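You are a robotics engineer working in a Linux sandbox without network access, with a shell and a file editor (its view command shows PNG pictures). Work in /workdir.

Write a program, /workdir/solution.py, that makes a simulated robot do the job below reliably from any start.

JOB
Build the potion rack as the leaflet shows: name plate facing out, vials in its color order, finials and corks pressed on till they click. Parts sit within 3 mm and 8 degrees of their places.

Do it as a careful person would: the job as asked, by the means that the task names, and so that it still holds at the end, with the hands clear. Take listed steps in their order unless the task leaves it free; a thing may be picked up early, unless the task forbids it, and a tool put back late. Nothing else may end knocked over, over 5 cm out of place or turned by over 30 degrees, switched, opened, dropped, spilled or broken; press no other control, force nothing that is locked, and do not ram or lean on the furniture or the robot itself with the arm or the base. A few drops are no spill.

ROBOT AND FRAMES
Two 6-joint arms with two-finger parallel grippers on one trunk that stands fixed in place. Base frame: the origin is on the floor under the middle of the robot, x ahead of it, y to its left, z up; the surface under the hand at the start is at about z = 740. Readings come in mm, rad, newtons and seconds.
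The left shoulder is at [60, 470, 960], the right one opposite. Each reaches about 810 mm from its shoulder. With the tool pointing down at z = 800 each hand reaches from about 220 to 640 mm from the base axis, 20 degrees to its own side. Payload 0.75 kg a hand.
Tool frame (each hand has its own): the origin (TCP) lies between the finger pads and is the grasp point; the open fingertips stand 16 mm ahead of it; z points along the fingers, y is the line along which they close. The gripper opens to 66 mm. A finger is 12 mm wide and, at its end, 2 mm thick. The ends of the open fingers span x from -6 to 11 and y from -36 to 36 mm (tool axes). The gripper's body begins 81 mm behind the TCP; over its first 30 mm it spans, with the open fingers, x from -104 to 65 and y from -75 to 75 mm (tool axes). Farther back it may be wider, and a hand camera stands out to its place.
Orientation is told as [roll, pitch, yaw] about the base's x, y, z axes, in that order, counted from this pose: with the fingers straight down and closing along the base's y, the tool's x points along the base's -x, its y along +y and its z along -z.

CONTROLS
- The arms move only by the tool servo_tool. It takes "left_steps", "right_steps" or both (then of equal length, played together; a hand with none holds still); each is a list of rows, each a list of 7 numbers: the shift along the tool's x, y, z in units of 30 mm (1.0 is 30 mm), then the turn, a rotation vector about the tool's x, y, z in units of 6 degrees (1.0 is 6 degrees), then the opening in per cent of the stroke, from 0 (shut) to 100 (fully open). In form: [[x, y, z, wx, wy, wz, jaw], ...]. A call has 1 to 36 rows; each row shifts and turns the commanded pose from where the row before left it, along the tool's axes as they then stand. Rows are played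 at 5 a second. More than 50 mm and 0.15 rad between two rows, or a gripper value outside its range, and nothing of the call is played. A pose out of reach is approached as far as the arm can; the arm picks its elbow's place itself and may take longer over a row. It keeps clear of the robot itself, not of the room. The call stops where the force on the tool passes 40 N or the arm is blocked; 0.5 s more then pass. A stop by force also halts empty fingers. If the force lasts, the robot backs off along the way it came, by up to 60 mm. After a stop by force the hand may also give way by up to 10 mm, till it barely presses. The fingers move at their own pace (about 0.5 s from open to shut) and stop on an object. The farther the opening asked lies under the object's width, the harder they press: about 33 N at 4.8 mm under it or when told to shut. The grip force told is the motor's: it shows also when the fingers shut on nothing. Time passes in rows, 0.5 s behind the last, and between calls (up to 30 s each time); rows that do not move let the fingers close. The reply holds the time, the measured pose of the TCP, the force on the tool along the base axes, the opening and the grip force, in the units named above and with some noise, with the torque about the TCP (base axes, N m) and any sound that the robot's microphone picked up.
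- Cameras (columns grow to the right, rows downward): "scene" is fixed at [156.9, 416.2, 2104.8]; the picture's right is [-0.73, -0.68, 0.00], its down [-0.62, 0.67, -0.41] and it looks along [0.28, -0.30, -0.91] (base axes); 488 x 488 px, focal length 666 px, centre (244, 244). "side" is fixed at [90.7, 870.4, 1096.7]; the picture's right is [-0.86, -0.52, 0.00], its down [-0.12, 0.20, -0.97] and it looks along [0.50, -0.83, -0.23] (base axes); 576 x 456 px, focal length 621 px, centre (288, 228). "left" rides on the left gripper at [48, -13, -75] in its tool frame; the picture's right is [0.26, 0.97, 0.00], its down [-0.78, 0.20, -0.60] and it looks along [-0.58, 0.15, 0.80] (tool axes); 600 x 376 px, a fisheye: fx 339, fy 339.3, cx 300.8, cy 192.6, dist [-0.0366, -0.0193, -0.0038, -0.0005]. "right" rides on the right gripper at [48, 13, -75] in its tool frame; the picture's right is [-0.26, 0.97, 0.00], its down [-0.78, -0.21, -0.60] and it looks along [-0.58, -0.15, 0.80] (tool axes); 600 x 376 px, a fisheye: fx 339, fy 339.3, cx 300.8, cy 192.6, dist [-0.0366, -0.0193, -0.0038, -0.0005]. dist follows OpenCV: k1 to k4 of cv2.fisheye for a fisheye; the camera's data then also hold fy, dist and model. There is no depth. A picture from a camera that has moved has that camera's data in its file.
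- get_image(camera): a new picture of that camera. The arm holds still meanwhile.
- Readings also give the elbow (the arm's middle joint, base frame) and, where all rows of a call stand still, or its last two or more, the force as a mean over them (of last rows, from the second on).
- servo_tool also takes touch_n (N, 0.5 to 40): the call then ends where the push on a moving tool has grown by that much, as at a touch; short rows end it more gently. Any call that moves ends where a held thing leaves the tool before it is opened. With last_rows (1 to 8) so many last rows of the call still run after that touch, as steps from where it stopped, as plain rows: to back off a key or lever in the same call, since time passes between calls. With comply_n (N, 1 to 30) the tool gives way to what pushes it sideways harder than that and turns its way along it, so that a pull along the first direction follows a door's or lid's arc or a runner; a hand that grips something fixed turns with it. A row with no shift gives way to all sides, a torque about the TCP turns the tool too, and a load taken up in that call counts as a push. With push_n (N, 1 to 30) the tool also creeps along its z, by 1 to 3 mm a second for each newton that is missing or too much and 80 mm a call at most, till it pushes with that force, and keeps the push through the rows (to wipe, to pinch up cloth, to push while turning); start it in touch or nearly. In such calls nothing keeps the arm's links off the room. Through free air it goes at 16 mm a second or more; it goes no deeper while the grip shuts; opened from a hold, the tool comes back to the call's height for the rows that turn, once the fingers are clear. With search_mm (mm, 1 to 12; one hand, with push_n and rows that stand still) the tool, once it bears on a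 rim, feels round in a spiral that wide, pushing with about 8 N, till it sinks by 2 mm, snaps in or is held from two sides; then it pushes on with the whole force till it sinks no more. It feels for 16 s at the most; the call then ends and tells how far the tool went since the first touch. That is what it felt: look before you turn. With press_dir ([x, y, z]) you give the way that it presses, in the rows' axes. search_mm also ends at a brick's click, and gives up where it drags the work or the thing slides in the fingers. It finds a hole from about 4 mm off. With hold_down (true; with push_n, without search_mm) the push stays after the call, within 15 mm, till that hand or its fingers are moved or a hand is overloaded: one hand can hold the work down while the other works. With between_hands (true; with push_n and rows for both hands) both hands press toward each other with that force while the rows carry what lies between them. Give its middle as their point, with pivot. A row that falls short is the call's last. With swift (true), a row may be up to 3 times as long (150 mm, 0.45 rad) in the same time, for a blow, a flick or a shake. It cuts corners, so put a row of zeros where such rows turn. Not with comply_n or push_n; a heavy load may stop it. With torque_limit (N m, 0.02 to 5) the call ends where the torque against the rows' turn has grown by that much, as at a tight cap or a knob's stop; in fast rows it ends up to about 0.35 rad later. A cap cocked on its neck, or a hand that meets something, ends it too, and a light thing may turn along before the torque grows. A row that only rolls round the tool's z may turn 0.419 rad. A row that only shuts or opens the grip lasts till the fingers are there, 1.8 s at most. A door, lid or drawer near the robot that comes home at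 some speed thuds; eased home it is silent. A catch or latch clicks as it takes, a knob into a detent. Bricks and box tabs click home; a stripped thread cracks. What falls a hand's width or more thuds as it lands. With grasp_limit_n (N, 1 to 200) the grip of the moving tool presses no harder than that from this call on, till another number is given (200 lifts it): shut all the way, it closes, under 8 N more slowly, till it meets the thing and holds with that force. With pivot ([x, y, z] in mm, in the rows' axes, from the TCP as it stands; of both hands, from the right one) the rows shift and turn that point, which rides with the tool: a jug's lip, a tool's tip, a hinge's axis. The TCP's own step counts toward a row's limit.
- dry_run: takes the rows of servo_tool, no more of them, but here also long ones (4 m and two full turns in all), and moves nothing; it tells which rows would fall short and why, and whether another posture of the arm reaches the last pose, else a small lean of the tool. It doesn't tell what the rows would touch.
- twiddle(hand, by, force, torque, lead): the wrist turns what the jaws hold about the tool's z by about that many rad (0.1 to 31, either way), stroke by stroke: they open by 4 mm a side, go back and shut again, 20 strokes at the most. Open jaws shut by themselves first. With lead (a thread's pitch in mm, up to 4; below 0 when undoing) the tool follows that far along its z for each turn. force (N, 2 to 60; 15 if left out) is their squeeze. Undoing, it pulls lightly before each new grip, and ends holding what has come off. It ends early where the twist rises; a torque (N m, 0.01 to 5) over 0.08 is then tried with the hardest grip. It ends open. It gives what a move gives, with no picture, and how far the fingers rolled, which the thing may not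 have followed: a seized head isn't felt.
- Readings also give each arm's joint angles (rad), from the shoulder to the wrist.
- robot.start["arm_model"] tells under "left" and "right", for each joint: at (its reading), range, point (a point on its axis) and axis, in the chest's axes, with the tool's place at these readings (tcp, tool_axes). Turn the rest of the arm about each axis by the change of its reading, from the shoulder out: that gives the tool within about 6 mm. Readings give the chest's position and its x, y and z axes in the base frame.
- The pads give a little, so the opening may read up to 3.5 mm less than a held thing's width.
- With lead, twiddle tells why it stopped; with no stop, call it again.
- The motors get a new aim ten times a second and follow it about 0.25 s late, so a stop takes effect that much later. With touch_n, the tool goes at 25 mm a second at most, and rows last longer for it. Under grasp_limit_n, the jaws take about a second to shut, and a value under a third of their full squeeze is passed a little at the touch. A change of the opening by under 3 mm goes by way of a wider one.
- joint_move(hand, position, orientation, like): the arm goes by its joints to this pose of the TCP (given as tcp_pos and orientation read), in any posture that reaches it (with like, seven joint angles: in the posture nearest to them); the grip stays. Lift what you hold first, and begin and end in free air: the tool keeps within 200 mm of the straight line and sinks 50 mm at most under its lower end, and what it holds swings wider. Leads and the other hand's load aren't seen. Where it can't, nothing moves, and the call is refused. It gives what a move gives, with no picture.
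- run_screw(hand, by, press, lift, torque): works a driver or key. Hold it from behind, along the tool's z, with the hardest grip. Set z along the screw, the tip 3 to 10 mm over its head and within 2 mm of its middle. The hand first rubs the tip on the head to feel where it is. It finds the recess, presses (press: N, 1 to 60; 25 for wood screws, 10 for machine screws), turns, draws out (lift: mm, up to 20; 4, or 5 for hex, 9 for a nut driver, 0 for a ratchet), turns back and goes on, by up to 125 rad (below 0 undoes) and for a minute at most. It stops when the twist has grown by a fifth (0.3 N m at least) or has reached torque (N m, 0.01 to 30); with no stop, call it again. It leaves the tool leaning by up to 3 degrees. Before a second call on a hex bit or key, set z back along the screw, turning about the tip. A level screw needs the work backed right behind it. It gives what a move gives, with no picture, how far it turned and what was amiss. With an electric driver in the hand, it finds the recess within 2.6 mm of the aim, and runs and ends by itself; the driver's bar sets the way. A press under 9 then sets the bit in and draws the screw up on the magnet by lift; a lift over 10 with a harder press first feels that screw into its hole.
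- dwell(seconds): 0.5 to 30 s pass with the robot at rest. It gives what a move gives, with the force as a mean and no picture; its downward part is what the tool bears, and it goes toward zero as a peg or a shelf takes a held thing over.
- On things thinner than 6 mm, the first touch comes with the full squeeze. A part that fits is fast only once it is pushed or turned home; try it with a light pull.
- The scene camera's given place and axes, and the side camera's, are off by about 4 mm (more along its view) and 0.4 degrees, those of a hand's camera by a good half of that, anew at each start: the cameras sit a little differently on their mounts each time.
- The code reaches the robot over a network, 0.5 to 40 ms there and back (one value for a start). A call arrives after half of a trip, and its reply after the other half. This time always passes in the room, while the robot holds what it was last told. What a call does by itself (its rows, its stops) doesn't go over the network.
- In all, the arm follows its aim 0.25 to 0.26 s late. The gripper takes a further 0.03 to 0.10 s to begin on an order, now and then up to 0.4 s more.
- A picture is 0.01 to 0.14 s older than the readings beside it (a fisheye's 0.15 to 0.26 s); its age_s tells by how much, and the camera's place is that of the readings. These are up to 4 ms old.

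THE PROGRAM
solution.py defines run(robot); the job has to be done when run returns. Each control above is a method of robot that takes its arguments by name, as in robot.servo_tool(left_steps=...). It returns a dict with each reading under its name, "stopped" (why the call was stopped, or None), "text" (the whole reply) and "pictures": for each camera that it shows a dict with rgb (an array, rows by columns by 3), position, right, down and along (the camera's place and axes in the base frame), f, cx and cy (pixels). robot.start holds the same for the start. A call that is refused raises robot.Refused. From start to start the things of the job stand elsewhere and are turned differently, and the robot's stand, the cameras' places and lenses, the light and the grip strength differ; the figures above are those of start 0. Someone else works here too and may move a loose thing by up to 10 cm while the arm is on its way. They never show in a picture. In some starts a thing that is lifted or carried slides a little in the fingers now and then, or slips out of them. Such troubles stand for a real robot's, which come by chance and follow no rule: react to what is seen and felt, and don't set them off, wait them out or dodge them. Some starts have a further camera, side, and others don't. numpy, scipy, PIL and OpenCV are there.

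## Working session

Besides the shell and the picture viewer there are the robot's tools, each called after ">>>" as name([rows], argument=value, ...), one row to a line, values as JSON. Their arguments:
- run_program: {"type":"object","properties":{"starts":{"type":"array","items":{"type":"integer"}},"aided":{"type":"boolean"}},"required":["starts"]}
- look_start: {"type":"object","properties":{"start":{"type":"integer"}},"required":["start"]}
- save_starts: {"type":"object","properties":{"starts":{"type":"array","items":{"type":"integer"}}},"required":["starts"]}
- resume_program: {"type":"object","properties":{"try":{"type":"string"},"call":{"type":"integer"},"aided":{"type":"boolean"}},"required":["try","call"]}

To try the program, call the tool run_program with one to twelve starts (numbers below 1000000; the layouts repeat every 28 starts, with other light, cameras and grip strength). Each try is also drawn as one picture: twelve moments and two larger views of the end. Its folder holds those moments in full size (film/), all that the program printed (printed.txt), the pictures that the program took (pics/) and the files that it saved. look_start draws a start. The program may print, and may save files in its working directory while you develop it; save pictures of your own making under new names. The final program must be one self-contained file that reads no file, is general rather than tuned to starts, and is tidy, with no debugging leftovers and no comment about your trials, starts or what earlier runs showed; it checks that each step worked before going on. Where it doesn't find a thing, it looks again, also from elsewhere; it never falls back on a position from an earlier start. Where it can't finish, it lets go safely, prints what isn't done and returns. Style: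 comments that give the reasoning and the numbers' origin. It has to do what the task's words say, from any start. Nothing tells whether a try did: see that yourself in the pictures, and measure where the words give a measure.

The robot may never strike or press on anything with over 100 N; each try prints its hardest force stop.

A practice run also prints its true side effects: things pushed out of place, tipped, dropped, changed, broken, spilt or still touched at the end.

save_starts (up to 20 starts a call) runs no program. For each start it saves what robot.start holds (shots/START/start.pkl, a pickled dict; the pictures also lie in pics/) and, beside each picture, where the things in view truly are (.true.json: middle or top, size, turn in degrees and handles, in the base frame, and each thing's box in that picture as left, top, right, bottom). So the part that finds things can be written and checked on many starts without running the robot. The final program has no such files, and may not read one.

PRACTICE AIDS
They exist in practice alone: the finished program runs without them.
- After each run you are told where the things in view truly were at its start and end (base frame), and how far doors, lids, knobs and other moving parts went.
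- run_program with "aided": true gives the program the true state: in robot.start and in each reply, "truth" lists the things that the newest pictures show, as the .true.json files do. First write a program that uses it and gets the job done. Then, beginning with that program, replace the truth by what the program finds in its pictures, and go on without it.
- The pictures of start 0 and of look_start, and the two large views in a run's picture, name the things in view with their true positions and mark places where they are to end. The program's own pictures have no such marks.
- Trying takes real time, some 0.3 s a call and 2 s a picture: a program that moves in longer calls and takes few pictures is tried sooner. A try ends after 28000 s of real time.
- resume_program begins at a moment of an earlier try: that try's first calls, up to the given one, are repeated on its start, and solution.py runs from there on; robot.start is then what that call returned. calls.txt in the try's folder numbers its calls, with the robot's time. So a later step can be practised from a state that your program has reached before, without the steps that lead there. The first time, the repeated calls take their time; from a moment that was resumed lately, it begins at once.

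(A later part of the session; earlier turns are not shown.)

```bash
cd /workdir && cat src/50_cell.py src/60_plan.py
```

```text
# ---------------------------------------------------------------------------------------------
# Both arms among the things: room, routes, and where to look from
# ---------------------------------------------------------------------------------------------

WAY_ROOM = 12.0     # kept from all things on the way: a moving hand strays by up to 5 mm
ARM_ROOM = 45.0     # kept from the other arm: nearer, the robot's own guard pushes the two apart
# For the left hand: x, y, z, and heading and tilt in degrees. With their mirror images for the
# right hand, these show each place on and round the board from two sides or more.
SURVEY = [(-180, 100, 960, -15, 0), (-180, 250, 940, -75, 12), (20, 330, 940, -80, 12), (60, 450, 940, -90, 12),
          (-50, 260, 940, 15, 0), (-130, 450, 940, -90, 12), (-225, 330, 940, 0, 0)]
PARK = (-230, 480, 1000, 0, 0)


@functools.cache
def hand_shell(opening):
    """Points all over the hand, and the room that each needs; the fingertips' place is known best."""
    points = np.vstack([shape.shell(6 if shape.z[1] > 0 else 13) for shape in hand(opening).shapes])
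    return points, np.interp(-points[:, 2], (0, 80), (0, 4))


def room(tools, opening, things, far, load=None):
    """For each pose of the tool: the room between the things and the hand with its load, up to `far`."""
    points, need = hand_shell(round(opening))
    if load:
        shell = apply(load.T, load.shapes[0].shell(6))
        points, need = np.vstack([points, shell]), np.r_[need, np.zeros(len(shell))]
    rooms = np.full(len(tools), float(far))
    for some in (slice(k, k + 60) for k in range(0, len(tools), 60)):
        rooms[some] = np.minimum((gaps(apply(tools[some], points), things, far + 4) - need).min(-1), far)
    return rooms


def sight_info(sight):
    """A picture fixes a place across its line of sight only: to 0.2 mm, or worse from over 250 mm."""
    return (np.eye(3) - np.outer(unit(sight), unit(sight))) * (min(250 / norm(sight), 1) / 0.2) ** 2


def mirrored(arm, x, y, z, heading, tilt):
    return pose((x, arm.sign * y, z), pointing(arm.sign * heading * DEG, tilt * DEG))


class Rack:
    """The base with the parts that are `built` onto it, in its own frame. It only lies on the mat
    and slides under a push of 5 to 10 N, so its pose T is followed in every picture."""

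    def __init__(self):
        self.T, self.built, self.doubt = np.eye(4), [], spread((1, 1, 0), (0, 0, 0.3 * DEG))

    def placed(self, part):
        return part.at(self.T @ part.T)

    @property
    def base(self):
        return self.placed(BASE)

    @property
    def things(self):
        return [self.placed(part) for part in (BASE, *self.built)]

    def pushed(self):
        self.doubt = self.doubt + spread((2.5, 2.5, 0), (0, 0, 0.8 * DEG))


class Cell:
    """The arms and what is known of the things: the rack, `loose` parts, and `lost` ones, which
    keep the pose where they last were. `shunned` are poses of the tool at which a leg has failed."""

    def __init__(self, robot):
        self.robot, self.base = robot, None
        self.arms = [Arm(robot, side) for side in ('left', 'right')]
        self.arms[0].other, self.arms[1].other = self.arms[::-1]
        self.arms[0].sounds = self.arms[1].sounds
        self.furniture, self.shunned, self.surveys = list(BASKETS), [], 0
        self.rack, self.loose, self.lost = Rack(), [RAIL, PLATE], list(ROUND_PARTS)

    def locate(self):
        """Find the board. Where the arms hide too much of it, they swing outwards at their height."""
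        base = find_board(self.robot.start['pictures']['scene'])
        for arm in self.arms:
            if base is None:
                arm.follow([arm.q + 0.7 * arm.sign * np.eye(6)[0]])
                base = find_board(self.robot.get_image(camera='scene')['pictures']['scene'])
        if base is None:
            raise Setback("the work board can't be found")
        self.base = self.arms[0].base = self.arms[1].base = base
        self.furniture.append(TRUNK.at(base))

    def things(self, *without):
        return [t for t in (*FIXTURES, *self.rack.things, *self.furniture, *self.loose) if t not in without]

    def look(self, arm):
        return arm.look(self.rack, [*self.furniture, *self.loose, *arm.other.things])

    # Moving

    def apart(self, arm, q):
        """For each posture: the room between this arm, with its load, and the other one."""
        things, (_, elbow, wrist) = arm.other.things, np.moveaxis(arm.limbs(q), -2, 0)
        forearm = np.linspace(elbow, wrist, 6, axis=1)
        shell = hand_shell(round(FULL_OPENING))[0][::5]
        if arm.load:
            shell = np.vstack([shell, apply(arm.load.T, arm.load.shapes[0].shell(20))])
        shell = apply(arm.tool(q), shell)
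        return np.minimum(gaps(shell, things, 2 * ARM_ROOM).min(1), gaps(forearm, things, 3 * ARM_ROOM).min(1) - 42)

    def route(self, arm, T, opening, descend=True):
        """Straight up, across by the joints, and straight down, as low as the things allow: what
        slips out of the fingers then falls least. Gives the joints and the room along the way."""
        things, rises, ends = self.things(), np.arange(0, 260, 6.0), []

        def rooms(q):
            return room(arm.tool(q), opening, things, 40, arm.load)

        for end in (arm.tool(), T):
            q = np.clip(arm.joints(shifted(end, rises[:, None] * UP)), LOWEST - 0.08, HIGHEST + 0.01)
            ends.append((q, rooms(q), end[2, 3] + rises))
        tried = None
        # An empty hand crosses over the height of a vial: someone may have put one in its way.
        crosses = not arm.load and norm((T - arm.tool())[:2, 3]) > 60
        for height in np.arange(MAT_Z + 120 * crosses, 1060, 15):
            tops = [np.argmax((free >= WAY_ROOM) & (z >= height)) for _, free, z in ends]
            if tops == tried:
                continue
            tried, (up, down) = tops, [(q[:top + 1], free[:top + 1]) for (q, free, _), top in zip(ends, tops)]
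            across = np.linspace(up[0][-1], down[0][-1], int(abs(up[0][-1] - down[0][-1]).max() / 0.025) + 2)
            across = across, rooms(across)
            if across[1].min() >= WAY_ROOM - 1:
                legs = [up, across] + descend * [(down[0][::-1], down[1][::-1])]
                return [np.concatenate(column) for column in zip(*legs)]
        return None

    def passes(self, arm, path):
        """Whether the path keeps off the other arm, or at least gets no nearer than it begins."""
        apart = self.apart(arm, path[::2])
        return apart.min() >= min(ARM_ROOM, apart[0] - 3)

    def travel(self, arm, route, jaw):
        path, free = route
        # Slow where it is tight, and a little before: the arm trails its command and cuts corners.
        free = np.min([np.roll(np.r_[free, free[-1:], free[:1]], k) for k in (-1, 0, 1)], 0)[:-2]
        arm.follow(path, jaw, np.clip(4 + 0.8 * free, 7, 36))

    def move(self, arm, T, jaw=None, descend=True):
        """Go to a pose, or with descend=False only to where there is room over it."""
        route = self.route(arm, T, max(arm.opening, jaw or 0), descend)
        if not route:
            raise Setback(f'no way for the {arm.side} hand')
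        if not self.passes(arm, route[0]):
            self.park(arm.other)
        self.travel(arm, route, jaw)

    def rise(self, arm, more=0.0):
        """Straight up out of a tight place, and then some more."""
        self.move(arm, shifted(arm.tool(), more * UP), descend=False)

    def park(self, arm):
        route = self.route(arm, mirrored(arm, *PARK), FULL_OPENING)
        if not route or arm.load:
            raise Setback(f"the {arm.side} hand can't make way")
        self.travel(arm, route, FULL_OPENING)

    # Looking

    def vantage(self, arm, points, doubt, distances=(230, 290)):
        """Take the arm to where a picture tells most of the points' place, whose covariance is `doubt`."""
        R = pointing(*np.meshgrid(np.arange(-180, 180, 15) * DEG, np.array([0, 15, 30]) * DEG)).reshape(-1, 3, 3)
        camera, target = turned(R) @ arm.nominal_mount, points.mean(0)
        sight = camera[:, :3, :3] @ unit((0, -0.1, 1))          # over the picture's middle, off the fingers
        q = arm.joints(np.vstack([pose(target - d * sight - camera[:, :3, 3], R) for d in distances]))
        q = np.vstack([arm.q, q[reserve(q) > 0.03]])
        good = room(arm.tool(q), FULL_OPENING, self.things(), 20) >= 20
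        q = q[good & (self.apart(arm, q) > ARM_ROOM + 15)]
        blinds = [t for t in (*self.things(), *arm.other.things) if t.kind == 'hand' or t.distance(target) > 1]
        costs = []
        for joints in q:
            camera = arm.tool(joints) @ arm.nominal_mount
            rays, at = points - camera[:3, 3], apply(inverse(camera), target)
            shown = np.mean(trace(blinds, camera[:3, 3], unit(rays))[0] > norm(rays) - 3)
            shown *= abs(at[0]) < 0.6 * at[2] and -0.4 * at[2] < at[1] < 0.2 * at[2]
            left = np.linalg.inv(np.linalg.inv(doubt) + sight_info(rays.mean(0)) * shown ** 2)
            costs.append(np.log(np.diag(left) @ (1, 1, 0.3)) + 0.25 * abs(joints - arm.q).max() ** 0.5
                         if shown else np.inf)
        for k in np.argsort(costs)[:12]:
            if np.isinf(costs[k]):
                break
            if (q[k] == arm.q).all():
                return True
            route = self.route(arm, arm.tool(q[k]), FULL_OPENING)
            if route and self.passes(arm, route[0]):
                self.travel(arm, route, FULL_OPENING)
                return True
        return False

    def survey(self):
        """Look over the whole place with both hands, each time from somewhat other places.
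        This also teaches the arms their errors."""
        views, scatter = [], np.random.default_rng(self.surveys).uniform(-1, 1, (len(SURVEY), 5)) * (self.surveys > 0)
        self.surveys += 1
        self.park(self.arms[1])
        for arm in self.arms:
            for k, place in enumerate(SURVEY + scatter * (40, 50, 10, 30, 8)):
                with contextlib.suppress(Setback):      # the other places make up for one that is barred
                    self.move(arm, mirrored(arm, *place), FULL_OPENING)
                views.append(self.look(arm))
                if k < 3:
                    arm.learn_mount(views[-1])
        if self.surveys == 1:
            scene = View(self.robot.get_image(camera='scene')['pictures']['scene']).moved(self.base)
            scene.balance(self.things())
            self.furniture.append(find_leaflet([*views, scene]))
        self.update(views)

    def look_round(self, place):
        """Views of a place from three sides."""
        views, info = [], np.eye(3) / 10
        points = place + circle_samples(0 * UP, 40, 8)[:, :3]
        for arm in sorted(self.arms, key=lambda arm: -arm.sign * place[1]):
            if len(views) < 3 and arm.other.things[0].distance(points).min() < 250:
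                self.park(arm.other)
            while len(views) < 3 and self.vantage(arm, points, np.linalg.inv(info), distances=(260, 330)):
                if views and norm(views[-1].eye - apply(arm.tool(), arm.nominal_mount[:3, 3])) < 20:
                    break
                views.append(self.look(arm))
                info += sight_info(points.mean(0) - views[-1].eye)
        return views

    def search(self, place):
        """Look for the lost parts round a place, a little farther than anyone moves a thing (100 mm)."""
        views = self.look_round(np.r_[place[:2], MAT_Z + 25])
        if views:
            self.update(views, place, 140)

    def lose(self, part):
        self.loose.remove(part)
        self.lost.append(part)

    def missing(self, part, views):
        """Whether the views show that a round part is no longer where it was."""
        agreement, seen = Hunt(part, views, self.things(part)).agreement(part)
        return seen > 0.5 and agreement < 0.1

    def update(self, views, around=None, within=np.inf):
        """Strike off the loose parts that the views show to be gone, and look for all that are lost."""
        for part in list(self.loose):
            if part.kind in ROUND and (around is None or norm(part.centre - around) < within) \
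                    and self.missing(part, views):
                self.lose(part)
        for part in [p for p in self.lost if p.kind not in ROUND]:
            found = find_block(part, views, self.things(), around, within)
            if found:
                self.lost.remove(part)
                self.loose.append(found)
        wanted = [ROUND[part.kind] for part in self.lost if part.kind in ROUND]
        for part in find_parts(wanted, views, self.things(), around, within):
            self.lost.remove(min((p for p in self.lost if p.kind == part.kind),
                                 key=lambda p: norm(p.centre - part.centre)))
            self.loose.append(part)


# ---------------------------------------------------------------------------------------------
# Planning: how to hold a part, and whether to set it down on the way for a better hold
# ---------------------------------------------------------------------------------------------

PAD = np.array([3.0, 0.0, 9.0])     # the middle of the pads' ends, in the tool's frame
REGRASP = 3.5                       # what setting down and taking anew costs; a tilt of 30 degrees costs 1


class Holds:
    """The ways to hold a kind of part: G are its poses in the tool's frame, `spins` the turns of
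    the part that change nothing. `points` are where the pads may lie, each with a cost; of a round
    part only the first will do at its seat, as the others reach into the rail or onto the vial."""

    def __init__(self, part, width, opening, points, headings, tilts, spins):
        ways = [(pose(PAD) @ inverse(pose(point[:3], pointing(heading * DEG, tilt * DEG))), point[3])
                for point in points for heading in headings for tilt in tilts]
        self.G, self.costs = (np.array(column, float) for column in zip(*ways))
        self.tools = turned(rot_z(np.arange(spins) * 2 * np.pi / spins))[:, None] @ np.linalg.inv(self.G)
        self.width, self.opening = width, opening
        self.seats = (np.arange(len(ways)) < len(ways) / len(points)) | (part.kind not in ROUND)
        self.costs[room(self.tools[0], opening, [part.at(np.eye(4))], 5) < 0.5] = np.inf


@functools.cache
def holds(kind):
    """Round parts are held at their widest, high enough for the fingertips to clear the seat; the
    jaws come 6 to 7 mm off on each side. The rail is held between an end and its outermost hole: the
    jaws then close along it, so that the hand can tilt outwards, which it must to reach that far."""
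    if kind == 'plate':
        return Holds(PLATE, 5.5, 24, [(0, 0, 26, 0)], (90, -90), np.arange(-45, 46, 7.5), 1)
    if kind == 'rail':
        ends = [(0, y, z, 2 * (z - 8.4)) for y in (-119, 119) for z in (8.4, 9.2, 10)]
        return Holds(RAIL, 43, 56, ends, (0,), np.arange(0, 46, 5), 1)
    # A part comes to sit about 2 mm deeper in the fingers than aimed at. So a cork is taken at its very top:
    # fingertips that reach below its head land on the vial's lip before it clicks.
    sizes = dict(post=(19.6, [(32, 0), (14, 2), (44, 2)]), finial=(24.2, [(14, 0), (7, 2)]),
                 cork=(21.1, [(23.5, 0.6), (17, 0), (13, 0.3)]))
    width, heights = sizes.get(kind, (26, [(63, 0), (42, 0.5), (24, 2), (9, 4)]))
    return Holds(ROUND[kind], width, width + 13, [(0, 0, *h) for h in heights], (0,), np.arange(-150, 151, 7.5), 24)


def squared(part):
    """A round part's pose, spun so that its y axis is level."""
    if part.kind not in ROUND:
        return part.T
    y = unit(np.cross(UP, part.axis) + (0, 1e-6, 0))
    return pose(part.T[:3, 3], np.c_[np.cross(y, part.axis), y, part.axis])


def askew(tools, angle):
    """The tool's poses turned about the upright through the pads."""
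    pads = tools[..., :3, 3] + tools[..., :3, :3] @ PAD
    return pose(pads, rot_z(angle)) @ pose(-pads) @ tools


class Site:
    """A pose of a part. For each arm and hold: the best pose of the tool there, and what it costs.
    A `loose` part that lies can also be taken askew: the closing fingers swing it into line."""

    def __init__(self, cell, part, things, seat=None, loose=False):
        self.part, self.seat, way, lies = part, seat, holds(part.kind), abs(part.axis[2]) < 0.3
        tools = np.vstack([askew(squared(part) @ way.tools, a * DEG) for a in (0, -15, 15)[:1 + 2 * (lies and loose)]])
        tilt, roll = np.arccos(np.clip(-tools[..., 2, 2], -1, 1)), np.arcsin(abs(tools[..., 2, 1]))
        q, raised = (np.array([arm.joints(shifted(tools, rise * UP)) for arm in cell.arms]) for rise in (0, 50))
        reserves = np.minimum(reserve(q), reserve(raised) + 0.06)
        # Tilted, the hand sees less of its load. With the elbow nearly straight, fine moves go astray.
        costs = ((tilt / (30 * DEG)) ** 2 + (roll / (15 * DEG)) ** 2 + way.costs / 2
                 + (np.maximum(0.12 - reserves, 0) / 0.1) ** 2
                 + (np.maximum((0.95 if seat else 0.75) - q[..., 2], 0) / (0.15 if seat else 0.2)) ** 2)
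        costs[(reserves < 0) | (tilt > 76 * DEG) | (roll > 31 * DEG)] = np.inf
        if seat:
            costs[..., ~way.seats] = np.inf
        for T in cell.shunned:
            costs += 2 * np.exp(-(norm(tools[..., :3, 3] - T[:3, 3]) / 25) ** 2
                                - (norm(tools[..., :3, :3] - T[:3, :3]) ** 2).sum(-1) / 0.3)
        possible, free = np.isfinite(costs).any(0), np.zeros(tilt.shape)
        free[possible] = room(tools[possible], way.opening, things, 6)
        # What lies can be taken up to 5 mm higher, with the very tips, where a finger would meet the ground.
        low = possible & (free > -3.5) & (free < 1.5) & lies
        tools[low] = shifted(tools[low], (1.5 - free[low])[:, None] * UP)
        costs[:, low] += (1.5 - free[low]) / 2
        free[low] = room(tools[low], way.opening, things, 6)
        clear = free >= 1
        free[clear] = np.minimum(free[clear], room(tools[clear], way.width, things, 6))     # with the jaws shut
        clear[:len(way.tools)] = False
        costs[:, clear] += np.where(room(tools[clear], way.opening, [part], 6) < 1.5, np.inf, REGRASP)
        # At the seat there has to be room for a hold that turns out 2 to 3 mm off.
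        costs += np.where(free < (3.5 if seat and part.kind in ROUND else 1), np.inf, ((6 - free) / 3) ** 2)
        self.costs = costs.min(1).ravel()
        self.tools = tools[costs.argmin(1), np.arange(len(way.G))].reshape(-1, 4, 4)


def free_spots(things, count=5):
    """The roomiest places on the mat, well apart from one another."""
    places = np.mgrid[-120:131:6, -270:271:6, MAT_Z + 6:MAT_Z + 7].reshape(3, -1).T
    free = gaps(places, [t for t in things if t not in (TABLE_TOP, BOARD, WORK_MAT)], 60.0)
    free -= norm(places[..., :2] - (-100, 0)) / 40          # both hands reach the front of the middle best
    spots = []
    while len(spots) < count and free.max() > 22:
        spots.append(np.r_[places[free.argmax(), :2], MAT_Z])
        free[norm(places - spots[-1]) < 75] = 0
    return spots


def stopovers(cell, part, things, lying):
    """Sites where a round part can be stood on the mat, or laid on it in eight directions."""
    part, sites = ROUND[part.kind], []
    for spot in free_spots(things):
        poses = [pose(spot)]
        if lying:
            rest = pose(spot + part.corners[:, 0].max() * UP)
            poses = [rest @ turned(rot_z(a * DEG) @ rot_y(90 * DEG)) @ pose(-part.middle) for a in range(0, 360, 45)]
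        for T in poses:
            others = [t for t in things if t not in (TABLE_TOP, BOARD, WORK_MAT)]
            if gaps(apply(T, part.shapes[0].shell(6)), others).min() > 10:
                sites.append(Site(cell, part.at(T), things))
                # A post stands on a tenon 7 mm wide, and anything that lies may roll.
                sites[-1].costs += 0.5 if lying else 1.5 * (part.kind == 'post')
    return sites


# A part's way from the tool's pose `pick` to a site, with the tool's pose `put`. `hold` counts the sites' costs.
Leg = collections.namedtuple('Leg', 'cost arm hold part pick site put')


def first_leg(cell, start, ends, between=()):
    """The first leg of the cheapest way to one of the ends. A leg keeps its arm and its hold; up
    to three sites in between may change them."""
    sites, costs = [*ends, *between], np.array([site.costs for site in (*ends, *between)])
    onward = np.r_[np.zeros(len(ends)), np.full(len(between), np.inf)]
    for _ in range(3):
        by_hold = (costs + onward[:, None]).min(0)
        onward[len(ends):] = REGRASP + (costs[len(ends):] + by_hold).min(1, initial=np.inf)
    total = start.costs + costs + onward[:, None]
    n, k = np.unravel_index(total.argmin(), total.shape)
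    arm = cell.arms[2 * k // costs.shape[1]]
    return Leg(total[n, k], arm, k, start.part, start.tools[k], sites[n], sites[n].tools[k])


def cheapest(cell, part, seats, without=(), direct=False):
    """The best first leg for a part to one of the seats, as if some things weren't there."""
    things = cell.things(part, *without)
    start = Site(cell, part, things, loose=True)
    ends = [Site(cell, cell.rack.placed(seat.part), things, seat) for seat in seats]
    leg, between = first_leg(cell, start, ends), []
    for lying, worth in ((False, REGRASP + 1), (True, 2 * REGRASP + 2)):
        if part.kind in ROUND and leg.cost > worth and not direct:
            between += stopovers(cell, part, things, lying)
            leg = first_leg(cell, start, ends, between)
    return leg


def aside(cell, part, shadow):
    """A leg that takes a part to a free spot, out of the way of the `shadow` of things to come."""
    things = cell.things(part)
    start = Site(cell, part, things, loose=True)
    for lying in (False, True):
        ends = stopovers(cell, part, [*things, *shadow], lying)
        leg = ends and first_leg(cell, start, ends)
        if leg and leg.cost < start.costs.min() + REGRASP:
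            break
    return leg if leg and np.isfinite(leg.cost) else None


def rescue(cell, coming):
    """A leg that takes a part away from the rack early, if the rack will be in the hand's way when it is due.
    `coming` are the parts that are yet to be built onto the rack, in their order."""
    for part in cell.loose:
        due = max((k for k, other in enumerate(coming) if other.kind == part.kind), default=-1)
        if part.kind in ROUND and part.kind != coming[0].kind and cell.rack.base.distance(part.centre) < 100:
            things, shadow = cell.things(*cell.loose), [cell.rack.placed(other) for other in coming[:due + 1]]
            now, then = (Site(cell, part, t).costs.min() for t in (things, things + shadow))
            leg = then > now + REGRASP and aside(cell, part, shadow)
            if leg and leg.site.costs.min() + REGRASP < then:
                return leg
    return None


def clearing(cell, part, seats, cost):
    """A leg that takes another loose part out of the way, if that saves enough of this cost."""
    others = [t for t in cell.loose if t.kind in ROUND and t is not part]
    ideal = cheapest(cell, part, seats, others)
    tools, opening = np.array([ideal.pick, ideal.put]), holds(part.kind).opening
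    blockers = [t for t in others if room(tools, opening, [t], 5).min() < 4 or ideal.site.part.distance(t.centre) < 18]
    shadow = [hand(round(opening)).at(shifted(T, -drop * UP)) for T in tools for drop in (0, 40, 80)]
    for blocker in blockers if ideal.cost + 1.5 * REGRASP * len(blockers) < cost else ():
        leg = aside(cell, blocker, [*shadow, ideal.site.part])
        if leg:
            return leg
    return None


def plan(cell, parts, seats):
    """The next leg on the way of one of these like parts to one of the seats, if there is a way."""
    legs = sorted((cheapest(cell, part, seats, direct=True) for part in parts), key=lambda leg: leg.cost)
    for leg in legs:
        if leg.cost > REGRASP + 1:
            leg = cheapest(cell, leg.part, seats)
        if leg.cost > 2 * REGRASP:
            leg = clearing(cell, leg.part, seats, leg.cost) or leg
        if np.isfinite(leg.cost):
            return leg
    return None
```

```bash
cd /workdir && cat src/40_arm.py
```

```text
# ---------------------------------------------------------------------------------------------
# An arm. Its joints: turn about the upright, shoulder, elbow, forearm roll, wrist bend, wrist roll.
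# ---------------------------------------------------------------------------------------------

# Link lengths from robot.start['arm_model']; the upper arm is cranked by 60 mm.
UPPER_ARM, CRANK, FOREARM, HAND = np.hypot(300, 60), np.arctan2(60, 300), 300.0, 199.7
# The joint ranges less a reserve for corrections. They also keep the elbow and the wrist from
# coming straight, where a small move of the tool takes a large move of the joints.
LOWEST = np.array([-2.0, -1.2, 0.38, -2.6, 0.22, -2.9])
HIGHEST = np.array([2.0, 1.21, 2.75, 2.6, 2.05, 2.9])
FINGERS_DOWN = np.diag([-1.0, 1.0, -1.0])
FULL_OPENING = 66.0


def links(q):
    """The elbow, the wrist and the tool's pose, from the shoulder."""
    q = np.moveaxis(q, -1, 0)
    plane = rot_z(q[0])
    elbow = (plane @ rot_y(q[1] + CRANK))[..., 2] * UPPER_ARM
    forearm = plane @ rot_y(q[1] + q[2])
    wrist = elbow + forearm[..., 2] * FOREARM
    R = forearm @ rot_z(q[3]) @ rot_y(q[4]) @ rot_z(q[5])
    return elbow, wrist, pose(wrist + R[..., 2] * HAND, R)


def joints_for(T):
    """The joints that give the tool this pose, or the stretched arm where it is out of reach."""
    wrist = T[..., :3, 3] - T[..., :3, 2] * HAND
    turn = np.arctan2(wrist[..., 1], wrist[..., 0])
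    bend = np.arccos(np.clip((norm(wrist) ** 2 - UPPER_ARM ** 2 - FOREARM ** 2) / (2 * UPPER_ARM * FOREARM), -1, 1))
    lean = (np.arctan2(norm(wrist[..., :2]), wrist[..., 2])
            - np.arctan2(FOREARM * np.sin(bend), UPPER_ARM + FOREARM * np.cos(bend)))
    M = (rot_z(turn) @ rot_y(lean + bend)).swapaxes(-1, -2) @ T[..., :3, :3]
    return np.stack([turn, lean - CRANK, bend + CRANK, np.arctan2(M[..., 1, 2], M[..., 0, 2]),
                     np.arccos(np.clip(M[..., 2, 2], -1, 1)), np.arctan2(M[..., 2, 1], -M[..., 2, 0])], -1)


def reserve(q):
    """How far the joints are inside their ranges."""
    return np.minimum(q - LOWEST, HIGHEST - q).min(-1)


def pointing(heading, tilt):
    """The tool's axes with the fingers tilted from straight down towards a heading, the camera behind them."""
    return rot_z(heading) @ rot_y(-tilt) @ FINGERS_DOWN


def lead(q, direction):
    """How far the command stands ahead of a joint that has just moved in that direction (+1, -1).

    Measured on slow ramps. Friction and sag grow with the load, so with the reach of the wrist.
    """
    far = (norm(links(q)[1][:2]) - 390) / 170
    forward = np.array([0.1, 0.5 - 0.35 * max(far, -0.3), 0.4 + 0.15 * far, 0.15, 0.15, 0.2])
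    backward = np.array([0.1, 0.9 + 0.85 * max(far, -0.7), 0.4 - 0.2 * far, 0.15, 0.15, 0.2])
    return DEG * ((forward - backward) + direction * (forward + backward)) / 2


# A joint at rest breaks free this much beyond its lead, and then jumps by about as much.
STICK = DEG * np.array([0.15, 0.3, 0.3, 0.3, 0.3, 0.3])
# N mm for each rad that the command lies beyond a blocked joint; measured by pushing on the board.
STIFFNESS = 1000 * np.array([90, 310, 360, 70, 68, 25])


class Setback(Exception):
    """Something went otherwise than planned, so that the step has to be taken up anew."""


def slopes_of(function, x):
    """How the pose that a function gives changes with each of its arguments."""
    here = function(x)
    return np.array([difference(function(x + 1e-5 * e), here) / 1e-5 for e in np.eye(len(x))]).T


class Arm:
    """Moves one arm, and learns from its camera where its tool truly is.

    The readings are off as if each joint had an offset and the shoulder stood elsewhere. `errors`
    holds these (6 and 3 numbers), the camera's error on its mount (6), what is left over in the
    present posture (6) and how far the rack has slid (6). A Kalman filter refines them with each
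    picture of the board.
    """
    MOUNT, LEFT_OVER, SLIDE = slice(9, 15), slice(15, 21), slice(21, 27)
    LEFT_OVER_SPREAD = spread(0.6, 0.2 * DEG)
    JOINTS_SPREAD = np.diag(np.r_[[2.2 * DEG] * 6, 10, 10, 6, [0] * 18] ** 2)      # before the first picture

    def __init__(self, robot, side):
        self.robot, self.side, self.base, self.other = robot, side, np.eye(4), None
        self.sign = 1 if side == 'left' else -1
        self.shoulder = np.add(robot.start['chest position'], robot.start['arm_model'][side]['point'][1])
        self.note(robot.start)
        self.aim, self.jaw, self.sounds = self.q.copy(), self.opening, []
        self.load = self.leg = None     # what it holds, and where that is to go
        camera = View(robot.start['pictures'][side]).T
        self.nominal_mount = pose((47.7, -12.6 * self.sign, -74.9), self.read[:3, :3].T @ camera[:3, :3])
        # The camera's place is reckoned from the same joints as the tool's, but with an offset of its own.
        self.offset = (camera - self.read @ self.nominal_mount)[:3, 3]
        self.errors = np.zeros(27)
        self.doubt = self.JOINTS_SPREAD.copy()
        self.doubt[self.MOUNT, self.MOUNT] = spread(2.5, 0.3 * DEG)
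        self.doubt[self.LEFT_OVER, self.LEFT_OVER] = self.LEFT_OVER_SPREAD
        self.looked_from = self.q

    def note(self, reply):
        R = Rotation.from_euler('xyz', reply[self.side + '_orientation']).as_matrix() @ FINGERS_DOWN
        self.read = pose(reply[self.side + '_tcp_pos'], R)
        self.q = joints_for(shifted(self.read, -self.shoulder))
        self.opening, self.reply = reply[self.side + '_width'], reply

    @property
    def snapped(self):
        """Whether the load was heard to snap on, and not to pop off again."""
        return self.sounds[-1:] in (['snap'], ['click'])

    # Where things truly are

    def tool(self, q=None, errors=None):
        """The tool's true pose in the world at the joint readings q."""
        q, e = self.q if q is None else q, self.errors if errors is None else errors
        return self.base @ shifted(links(q + e[:6])[2], self.shoulder + e[6:9]) @ motion(e[self.LEFT_OVER], 0 * UP)

    def joints(self, T):
        """The joint readings at which the tool truly has the pose T."""
        e = self.errors
        T = inverse(self.base) @ T @ inverse(motion(e[self.LEFT_OVER], 0 * UP))
        return joints_for(shifted(T, -self.shoulder - e[6:9])) - e[:6]

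    def limbs(self, q):
        """Shoulder, elbow and wrist in the world."""
        elbow, wrist, _ = links(q + self.errors[:6])
        return apply(self.base, self.shoulder + np.stack([0 * elbow, elbow, wrist], -2))

    @property
    def held(self):
        """The load where it is in the world; `load` itself has its pose in the tool's frame."""
        return self.load.at(self.tool() @ self.load.T)

    @property
    def things(self):
        """The arm as it stands, with its load."""
        bones = [LIMB.at(pose(a, turn_onto(UP, unit(b - a)))) for a, b in itertools.pairwise(self.limbs(self.q))]
        return [hand(round(self.opening)).at(self.tool()), *bones] + ([self.held] if self.load else [])

    def mount(self, errors):
        return motion(errors[self.MOUNT], self.nominal_mount[:3, 3]) @ self.nominal_mount

    def learn(self, camera, view, movers, scenery):
        """Fit things of known pose in the view, and correct the errors that `camera` depends on."""
        J = slopes_of(camera, self.errors)

        def fitted(doubt):
            cov = J @ doubt @ J.T
            return Fit([view], movers, scenery, view.eye, (cov + cov.T) / 2)

        fit = fitted(self.doubt)
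        # A right fit finds 80 to 95 % of the board's edges. With far fewer, an earlier one may have
        # caught on the wrong edges: a search from scratch that is clearly better then starts afresh.
        if movers is FIXTURES and fit.share < 0.75 and fit.count > 130 * fit.share:
            doubt = self.doubt + 2 * self.JOINTS_SPREAD
            again = fitted(doubt)
            if again.count > 1.15 * fit.count + 15 and again.share > 0.7:
                note('  RESTART', self.side, fit.share, fit.count, again.share, again.count, again.step)    #dev
                fit, self.doubt = again, doubt
        fit.good = fit.share > 0.5 and fit.count * fit.share ** 2 > 22
        if fit.good:
            seen, before = inverse(fit.M) @ view.T, self.errors
            for _ in range(3):
                J = slopes_of(camera, self.errors)
                gain = self.doubt @ J.T @ np.linalg.inv(J @ self.doubt @ J.T)
                self.errors = before + gain @ (difference(seen, camera(self.errors)) + J @ (self.errors - before))
            # Half of the information only: the sizes of the things are a little off as well.
            self.doubt = np.linalg.solve(np.eye(27) + self.doubt @ J.T @ fit.info @ J / 2, self.doubt)
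        return fit

    def look(self, rack, scenery):
        """A picture from this hand, set right in the world by the fixtures and the rack that it shows."""
        view = View(self.robot.get_image(camera=self.side)['pictures'][self.side])
        q = joints_for(shifted(view.T @ inverse(self.nominal_mount), -self.shoulder - self.offset))
        fade = np.exp(-0.02 - norm(q - self.looked_from) / 0.4)
        keep = np.r_[np.ones(15), np.full(6, fade), np.zeros(6)]
        self.errors, self.doubt, self.looked_from = keep * self.errors, np.outer(keep, keep) * self.doubt, q
        self.doubt[self.LEFT_OVER, self.LEFT_OVER] += (1 - fade ** 2) * self.LEFT_OVER_SPREAD
        self.doubt[self.SLIDE, self.SLIDE] = rack.doubt

        def camera(errors):
            return self.tool(q, errors) @ self.mount(errors)

        def slide(errors):
            return motion(errors[self.SLIDE], rack.base.centre)

        def set_right():
            own = [fingers(self.opening)] + ([self.load] if self.load else [])
            view.T, view.own = camera(self.errors), [t.at(self.tool(q) @ t.T) for t in own]

        set_right()
        view.balance([*FIXTURES, *rack.things, *scenery])
        board = self.learn(camera, view, FIXTURES, [*rack.things, *scenery])
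        set_right()
        frame = self.learn(lambda errors: inverse(slide(errors)) @ camera(errors), view, rack.things[:5],
                           [*FIXTURES, *rack.things[5:], *scenery])      # up to the rail: long, sharp edges
        view.sure = board.good or frame.good
        view.fits = board, frame    #dev
        rack.T, rack.doubt = slide(self.errors) @ rack.T, self.doubt[self.SLIDE, self.SLIDE].copy()
        set_right()
        return view

    def learn_mount(self, view):
        """The fingers in the picture tell how the camera sits on the hand."""
        view = view.moved(self.mount(self.errors) @ inverse(view.T))
        view.own = []
        return self.learn(self.mount, view, [fingers(self.opening)], [])

    # Moving

    def play(self, aims, jaw=None):
        """Send the commanded joints as rows."""
        self.jaw = self.jaw if jaw is None else jaw
        rows, ends = [], []
        for aim in aims:
            last = ends[-1] if ends else self.aim
            step = difference(links(aim)[2], links(last)[2])
            pieces = int(max(norm(step[:3]) / 42, norm(step[3:]) / 0.13)) + 1      # under the row limits
            for a, b in itertools.pairwise(np.linspace(last, aim, pieces + 1)):
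                step = inverse(links(a)[2]) @ links(b)[2]
                rows.append([*(step[:3, 3] / 30).tolist(), *(rot_vector(step[:3, :3]) / (6 * DEG)).tolist(),
                             float(np.clip(100 * self.jaw / FULL_OPENING, 0, 100))])
                ends.append(b)
        for first in range(0, len(rows), 36):
            try:
                self.note(self.robot.servo_tool(**{self.side + '_steps': rows[first:first + 36]}))
            except self.robot.Refused as refusal:
                raise Setback(f'a move of the {self.side} arm was refused: {refusal}') from None
            self.other.note(self.reply)         # a resting arm creeps, by a few mm in all
            self.sounds += re.findall(r'\b(?:snap|click|pop)\b', self.reply['text'])
            self.aim = ends[first:first + 36][-1]
            if self.reply['stopped']:
                self.aim = self.q.copy()        # a stop puts the command on the reading
                raise Setback(f"the {self.side} arm stopped: {self.reply['stopped']}")

    def follow(self, path, jaw=None, speed=36.0):
        """Go through a path of joint readings, at up to `speed` mm a row, easing in and out."""
        path, start = np.array([self.q, *path]), self.q
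        steps = np.array([difference(links(b)[2], links(a)[2]) for a, b in itertools.pairwise(path)])
        turns = np.maximum(norm(steps[:, 3:]), 0.7 * abs(np.diff(path, axis=0)).max(1))
        length = np.r_[0, np.cumsum(np.maximum(norm(steps[:, :3]), 300 * turns) / speed + 1e-9)]
        count = int(length[-1] + 2.5)
        pace = np.minimum(np.minimum(np.arange(count) + 0.7, np.arange(count)[::-1] + 0.4), 2)
        at = np.cumsum(pace) / pace.sum() * length[-1]
        targets = np.array([np.interp(at, length, column) for column in path.T]).T
        # A joint that is to move gets its lead at once, so that all start together.
        ahead, aims = self.aim - self.q, []
        coming = np.r_[targets[1:], targets[-1:]] - np.r_[[self.q], targets[:-1]]
        for q, change in zip(targets, coming):
            ahead = np.where(abs(change) > 0.05 * DEG, lead(q, np.sign(change)), ahead)
            aims.append(q + ahead)
        self.play(aims + aims[-1:], jaw)
        self.find_aim(self.q - start)

    def find_aim(self, moved):
        """The command can't be read, but in free air it lies within the friction of the reading."""
        ahead = np.clip(self.aim - self.q, lead(self.q, -1) - STICK, lead(self.q, 1) + STICK)
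        self.aim = self.q + np.where(abs(moved) > DEG, (ahead + lead(self.q, np.sign(moved))) / 2, ahead)

    def line(self, T, start=None):
        """The joints along the straight way to the pose T."""
        start = self.tool() if start is None else start
        step = difference(T, start)
        count = int(max(norm(step[:3]) / 8, norm(step[3:]) / 0.05)) + 1
        return [self.joints(motion(step * k / count, start[:3, 3]) @ start) for k in range(1, count + 1)]

    def slopes(self, point):
        """How a point of the tool shifts and turns with each joint."""
        return slopes_of(lambda q: self.tool(q) @ pose(point), self.q)

    def settle(self, T, point, within, slant=UP, tries=6):
        """Trim the pose till a point of the tool is `within` (3 mm, 3 degrees) of its place, or of
        the slanting line through it.

        Each joint that moves adds a jump of its own, so the fewest and finest joints are used.
        """
        weigh = np.diag(1 / np.multiply(within, (1, 1, 1, DEG, DEG, DEG)))
        weigh[:2, 2] = -slant[:2] / slant[2] / within[:2]
        for _ in range(tries):
            miss = weigh @ difference(T @ pose(point), self.tool() @ pose(point))
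            if abs(miss).max() < 1:
                break
            J = weigh @ self.slopes(point)
            best, change = miss @ miss, None
            for used in itertools.islice(itertools.product((0, 1), repeat=6), 1, None):
                step = np.linalg.lstsq(J * used, miss, rcond=1e-6)[0]
                step = np.sign(step) * np.maximum(abs(step), 0.8 * STICK) * used
                cost = norm(miss - J @ step) ** 2 + norm(norm(J.T) * used * STICK / 2.5) ** 2
                if cost < best:
                    best, change = cost, step
            if change is None:
                break
            # Small steps need the full breakaway lead for a moment.
            aim = np.where(change != 0, self.q + change + lead(self.q, np.sign(change)), self.aim)
            aim = np.where(change * (aim - self.aim) > 0, aim, self.aim + change / 2)
            start = self.q
            self.play([aim, aim])
            self.find_aim(self.q - start)
        return abs(weigh @ difference(T @ pose(point), self.tool() @ pose(point))).max()

    def feel(self, point, stations):
        """Move a point of the tool through stations (mm aside, mm down, rows), aside by the first
        joint alone and down by the shoulder alone. The other joints stay stuck, and the shoulder
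        only ever goes down: so friction, worth 10 N either way, never adds to the push."""
        J, aims, last = self.slopes(point), [], np.zeros(2)
        for *station, rows in stations:
            turns = np.array(station) / (norm(J[:3, 0]), -J[2, 1])
            ahead = lead(self.q, np.r_[np.sign(turns[0] - last[0]), np.ones(5)])[:2]
            aims += [np.r_[self.q[:2] + ahead + turn, self.aim[2:]] for turn in np.linspace(last, turns, rows + 1)[1:]]
            last = turns
        self.play(aims)

    def press(self, T, point, force):
        """Press a point of the tool straight down, at the pose T. Each joint gets the command that
        its share of the load calls for; a command that is merely lower would push outwards as well."""
        q, give = self.joints(T), -force * self.slopes(point)[2] / STIFFNESS
        aim = q + give + lead(q, np.clip(give / (0.3 * DEG), -1, 1))
        self.play([(self.aim + aim) / 2, aim, aim])

    def relax(self):
        """Take the push off, so that the hand doesn't jump when it lets go."""
        self.play([self.q + lead(self.q, 0)] * 2)

    def grip(self, jaw):
        self.play([self.aim], jaw)
```

```bash
cd /workdir && awk '$1>=285 && $1<=365' runs/020_start74/log.txt | cut -c1-220
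```

```text
 285   554 hover 0.8 [-0.2 0.9 -1.4 | 0.6 0.1 -0.1]
 286   556 slid [-2.6 -0.7 -2.9] [-6.4 4.1 2.2]
 287   557 dip [-1.7 1.1 -8.7] [1.8 -0.6 1.5] True
 288   562 down [-0.4 0.2 -0.5 | -0.2 -0.0 -0.1] [1.4 -1.2 2.1]
 289   563 press 3 [0.6 -0.3 -0.7 | -0.2 -0.1 0.1] [-5.3 5.9 11.5]
 291   564   RESTART left 0.28 56 0.99 189 [0.1 2.5 -4.2 | 0.5 0.9 -0.1]
 291   564   look left board 0.99 n 189 rack 0.68 n 75 [1.9 -2.8 5.3 | -0.6 -0.7 -0.1] slid [-0.0 3.1 0.0]
 292   564   look right board 0.98 n 695 rack 0.82 n 472 [-0.2 0.4 0.1 | -0.1 -0.0 -0.0] slid [-0.1 -2.5 -0.0]
 294   568 measure green 2 fit#36 [292, 294] share 0.61 n 48 [-1.1 2.2 -4.1 | 0.7 1.4 -0.1] in hand [25.9 1.2 63.8]
 294   568 is [1.4 -1.0 0.5 | -0.2 0.8 -0.0] rack [-0.1 0.4 -0.0 | -0.0 0.0 -0.2] | est-true [0.9 -0.5 1.4] tilt 1
 297   572   look left board 0.99 n 278 rack 0.83 n 116 [-0.1 0.6 -0.4 | 0.0 -0.1 0.2] slid [-0.1 1.3 0.0]
 298   572   look right board 0.98 n 334 rack 0.78 n 463 [0.2 0.2 0.2 | -0.0 0.0 -0.1] slid [0.2 -1.0 0.0]
 298   572 left green rack [-0.0 0.7 -0.0 | 0.0 0.0 -0.2] fit#37 [297, 298] share 0.70 n 80 [0.8 -0.7 -0.5 | -0.3 0.3 -0.0] | est-true [-0.2 0.0 0.5] tilt 0
 298   572 == PLAN blue [-123.6 349.1 784.0] tilt 0 left cost 3.9 pick [-126.3 345.9 811.5] h49 t7 put [-112.9 -20.0 822.5] h-105 t7 spot 2.8s
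 300   583   look left board 0.98 n 402 rack 0.00 n 0 [-4.1 -0.2 -0.8 | -0.1 0.3 -0.4] slid [0.0 0.0 0.0]
 300   583 confirm blue fit#38 [300] share 0.48 n 24 [-0.0 -0.7 0.0 | -0.0 0.0 0.0] | est-true [0.4 -0.6 0.0] tilt 0
 301   586 at [0.1 -0.4 -1.4 | -0.2 0.1 0.3]
 302   587 gripped 24.50 | est-true [-0.4 0.3 -0.1] tilt 1
 309   608 measure blue 1 fit#39 [309] share 0.51 n 44 [0.1 0.3 -0.1 | 1.3 -0.0 0.0] in hand [-7.0 0.6 69.9]
 309   608 is [3.4 -4.3 21.9 | -0.1 -0.8 0.0] | est-true [-0.3 -0.2 21.9] tilt 1
 312   614 set [2.5 -7.2 21.5 | -2.6 -1.0 -0.1] [1.7 -1.5 21.5] | est-true [-1.1 -1.4 21.7] tilt 3
 314   618 == PLAN blue [-111.1 -32.4 816.7] tilt 2 right cost 0.3 pick [-110.1 -35.1 844.4] h110 t4 put [-1.4 -46.6 837.5] h71 t7 SEAT 0.6s
 318   637 confirm blue fit#40 [318] share 0.52 n 29 [0.4 0.2 0.0 | 0.1 -1.2 0.1] | est-true [-1.7 -3.2 21.8] tilt 0
 319   640 at [-1.4 0.2 -0.7 | -0.2 -0.0 0.2]
 320   641 gripped 19.90 | est-true [-0.8 -2.7 21.5] tilt 3
 325   651   look left board 0.97 n 516 rack 0.35 n 216 [0.6 -0.4 0.5 | -0.1 0.0 -0.2] slid [0.0 0.0 0.0]
 327   655   look left board 0.88 n 293 rack 0.24 n 93 [0.1 0.1 -1.5 | -0.0 0.0 0.2] slid [0.0 0.0 0.0]
 327   655 measure blue 2 fit#41 [325, 327] share 0.90 n 154 [-0.0 -0.8 -20.9 | -4.3 2.1 -0.1] in hand [-14.7 -1.2 90.4]
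 327   655 is [9.8 -11.5 46.3 | -3.8 1.0 0.0] rack [0.1 0.3 -0.0 | 0.0 0.0 -0.1] | est-true [-0.4 -0.3 -0.8] tilt 4
 330   660 hover 0.9 [-1.0 -0.1 -0.8 | 0.6 0.6 0.4]
 331   662 slid [0.6 0.1 -1.7] [-2.4 -5.4 3.5]
 332   663 slid [-5.1 5.9 -1.9] [-2.3 -3.7 3.7]
 333   665 dip [-5.2 8.6 -2.3] [0.1 -0.3 8.1] False
 334   665   look right board 0.99 n 196 rack 0.94 n 117 [0.3 -0.1 -0.1 | 0.1 -0.0 -0.1] slid [5.8 -1.0 0.0]
 336   668   look left board 1.00 n 325 rack 0.70 n 399 [-0.1 -0.4 1.5 | 0.0 0.0 -0.2] slid [-0.4 -0.1 -0.0]
 338   671 measure blue 2 fit#42 [336, 338] share 0.85 n 141 [0.1 -0.2 0.6 | -0.7 -0.6 0.0] in hand [-14.9 1.5 89.7]
 338   671 is [-11.9 8.7 47.2 | -3.8 -3.3 -0.0] rack [5.6 -0.9 -0.0 | 0.0 0.0 2.1] | est-true [0.8 -0.3 -0.0] tilt 5
 340   675 hover 0.5 [0.1 -0.6 -1.4 | -0.3 0.0 0.0]
 341   677 slid [3.6 -2.3 -3.8] [0.6 1.2 1.7]
 342   679 dip [0.9 -2.7 -11.5] [-1.6 -0.7 0.8] True
 343   683 down [0.4 -0.4 -0.9 | -0.2 0.1 -0.3] [0.3 -0.6 4.4]
 344   684 press 3 [0.6 -0.3 -1.0 | 0.1 0.2 -0.1] [-0.7 -0.1 7.8]
 350   691 measure blue 2 fit#43 [348, 350] share 0.94 n 120 [-0.5 0.6 0.1 | -0.6 0.5 -0.0] in hand [-16.3 -0.4 89.4]
 350   691 is [-0.1 -0.3 -0.7 | -0.4 0.8 0.0] rack [5.7 -1.5 -0.0 | 0.0 0.0 2.1] | est-true [-0.2 -0.5 0.3] tilt 1
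 354   694 left blue rack [5.8 -1.4 -0.0 | 0.0 0.0 2.1] fit#44 [353, 354] share 0.75 n 86 [0.0 -0.1 -0.9 | -0.4 -0.0 0.0] | est-true [-0.6 -0.5 0.1] tilt 0
 354   694 == PLAN purple [-94.4 48.2 795.0] tilt 0 right cost 0.1 pick [-93.2 49.6 823.3] h49 t7 put [10.1 -85.9 838.3] h49 t7 SEAT 0.6s
 355   702 NUDGED right [1.3 0.6 3.9]
 357   710 confirm purple fit#45 [357] share 0.49 n 37 [0.4 0.4 0.0 | -0.0 0.0 0.0] | est-true [-0.0 0.6 0.0] tilt 0
 358   713 at [-0.5 0.0 -1.3 | -0.4 0.1 -0.1]
 359   714 gripped 24.10 | est-true [-0.0 0.4 -0.1] tilt 1
 362   720   look right board 0.99 n 201 rack 0.67 n 78 [-0.5 0.7 -0.1 | -0.2 -0.0 -0.1] slid [-0.0 -0.1 0.0]
```

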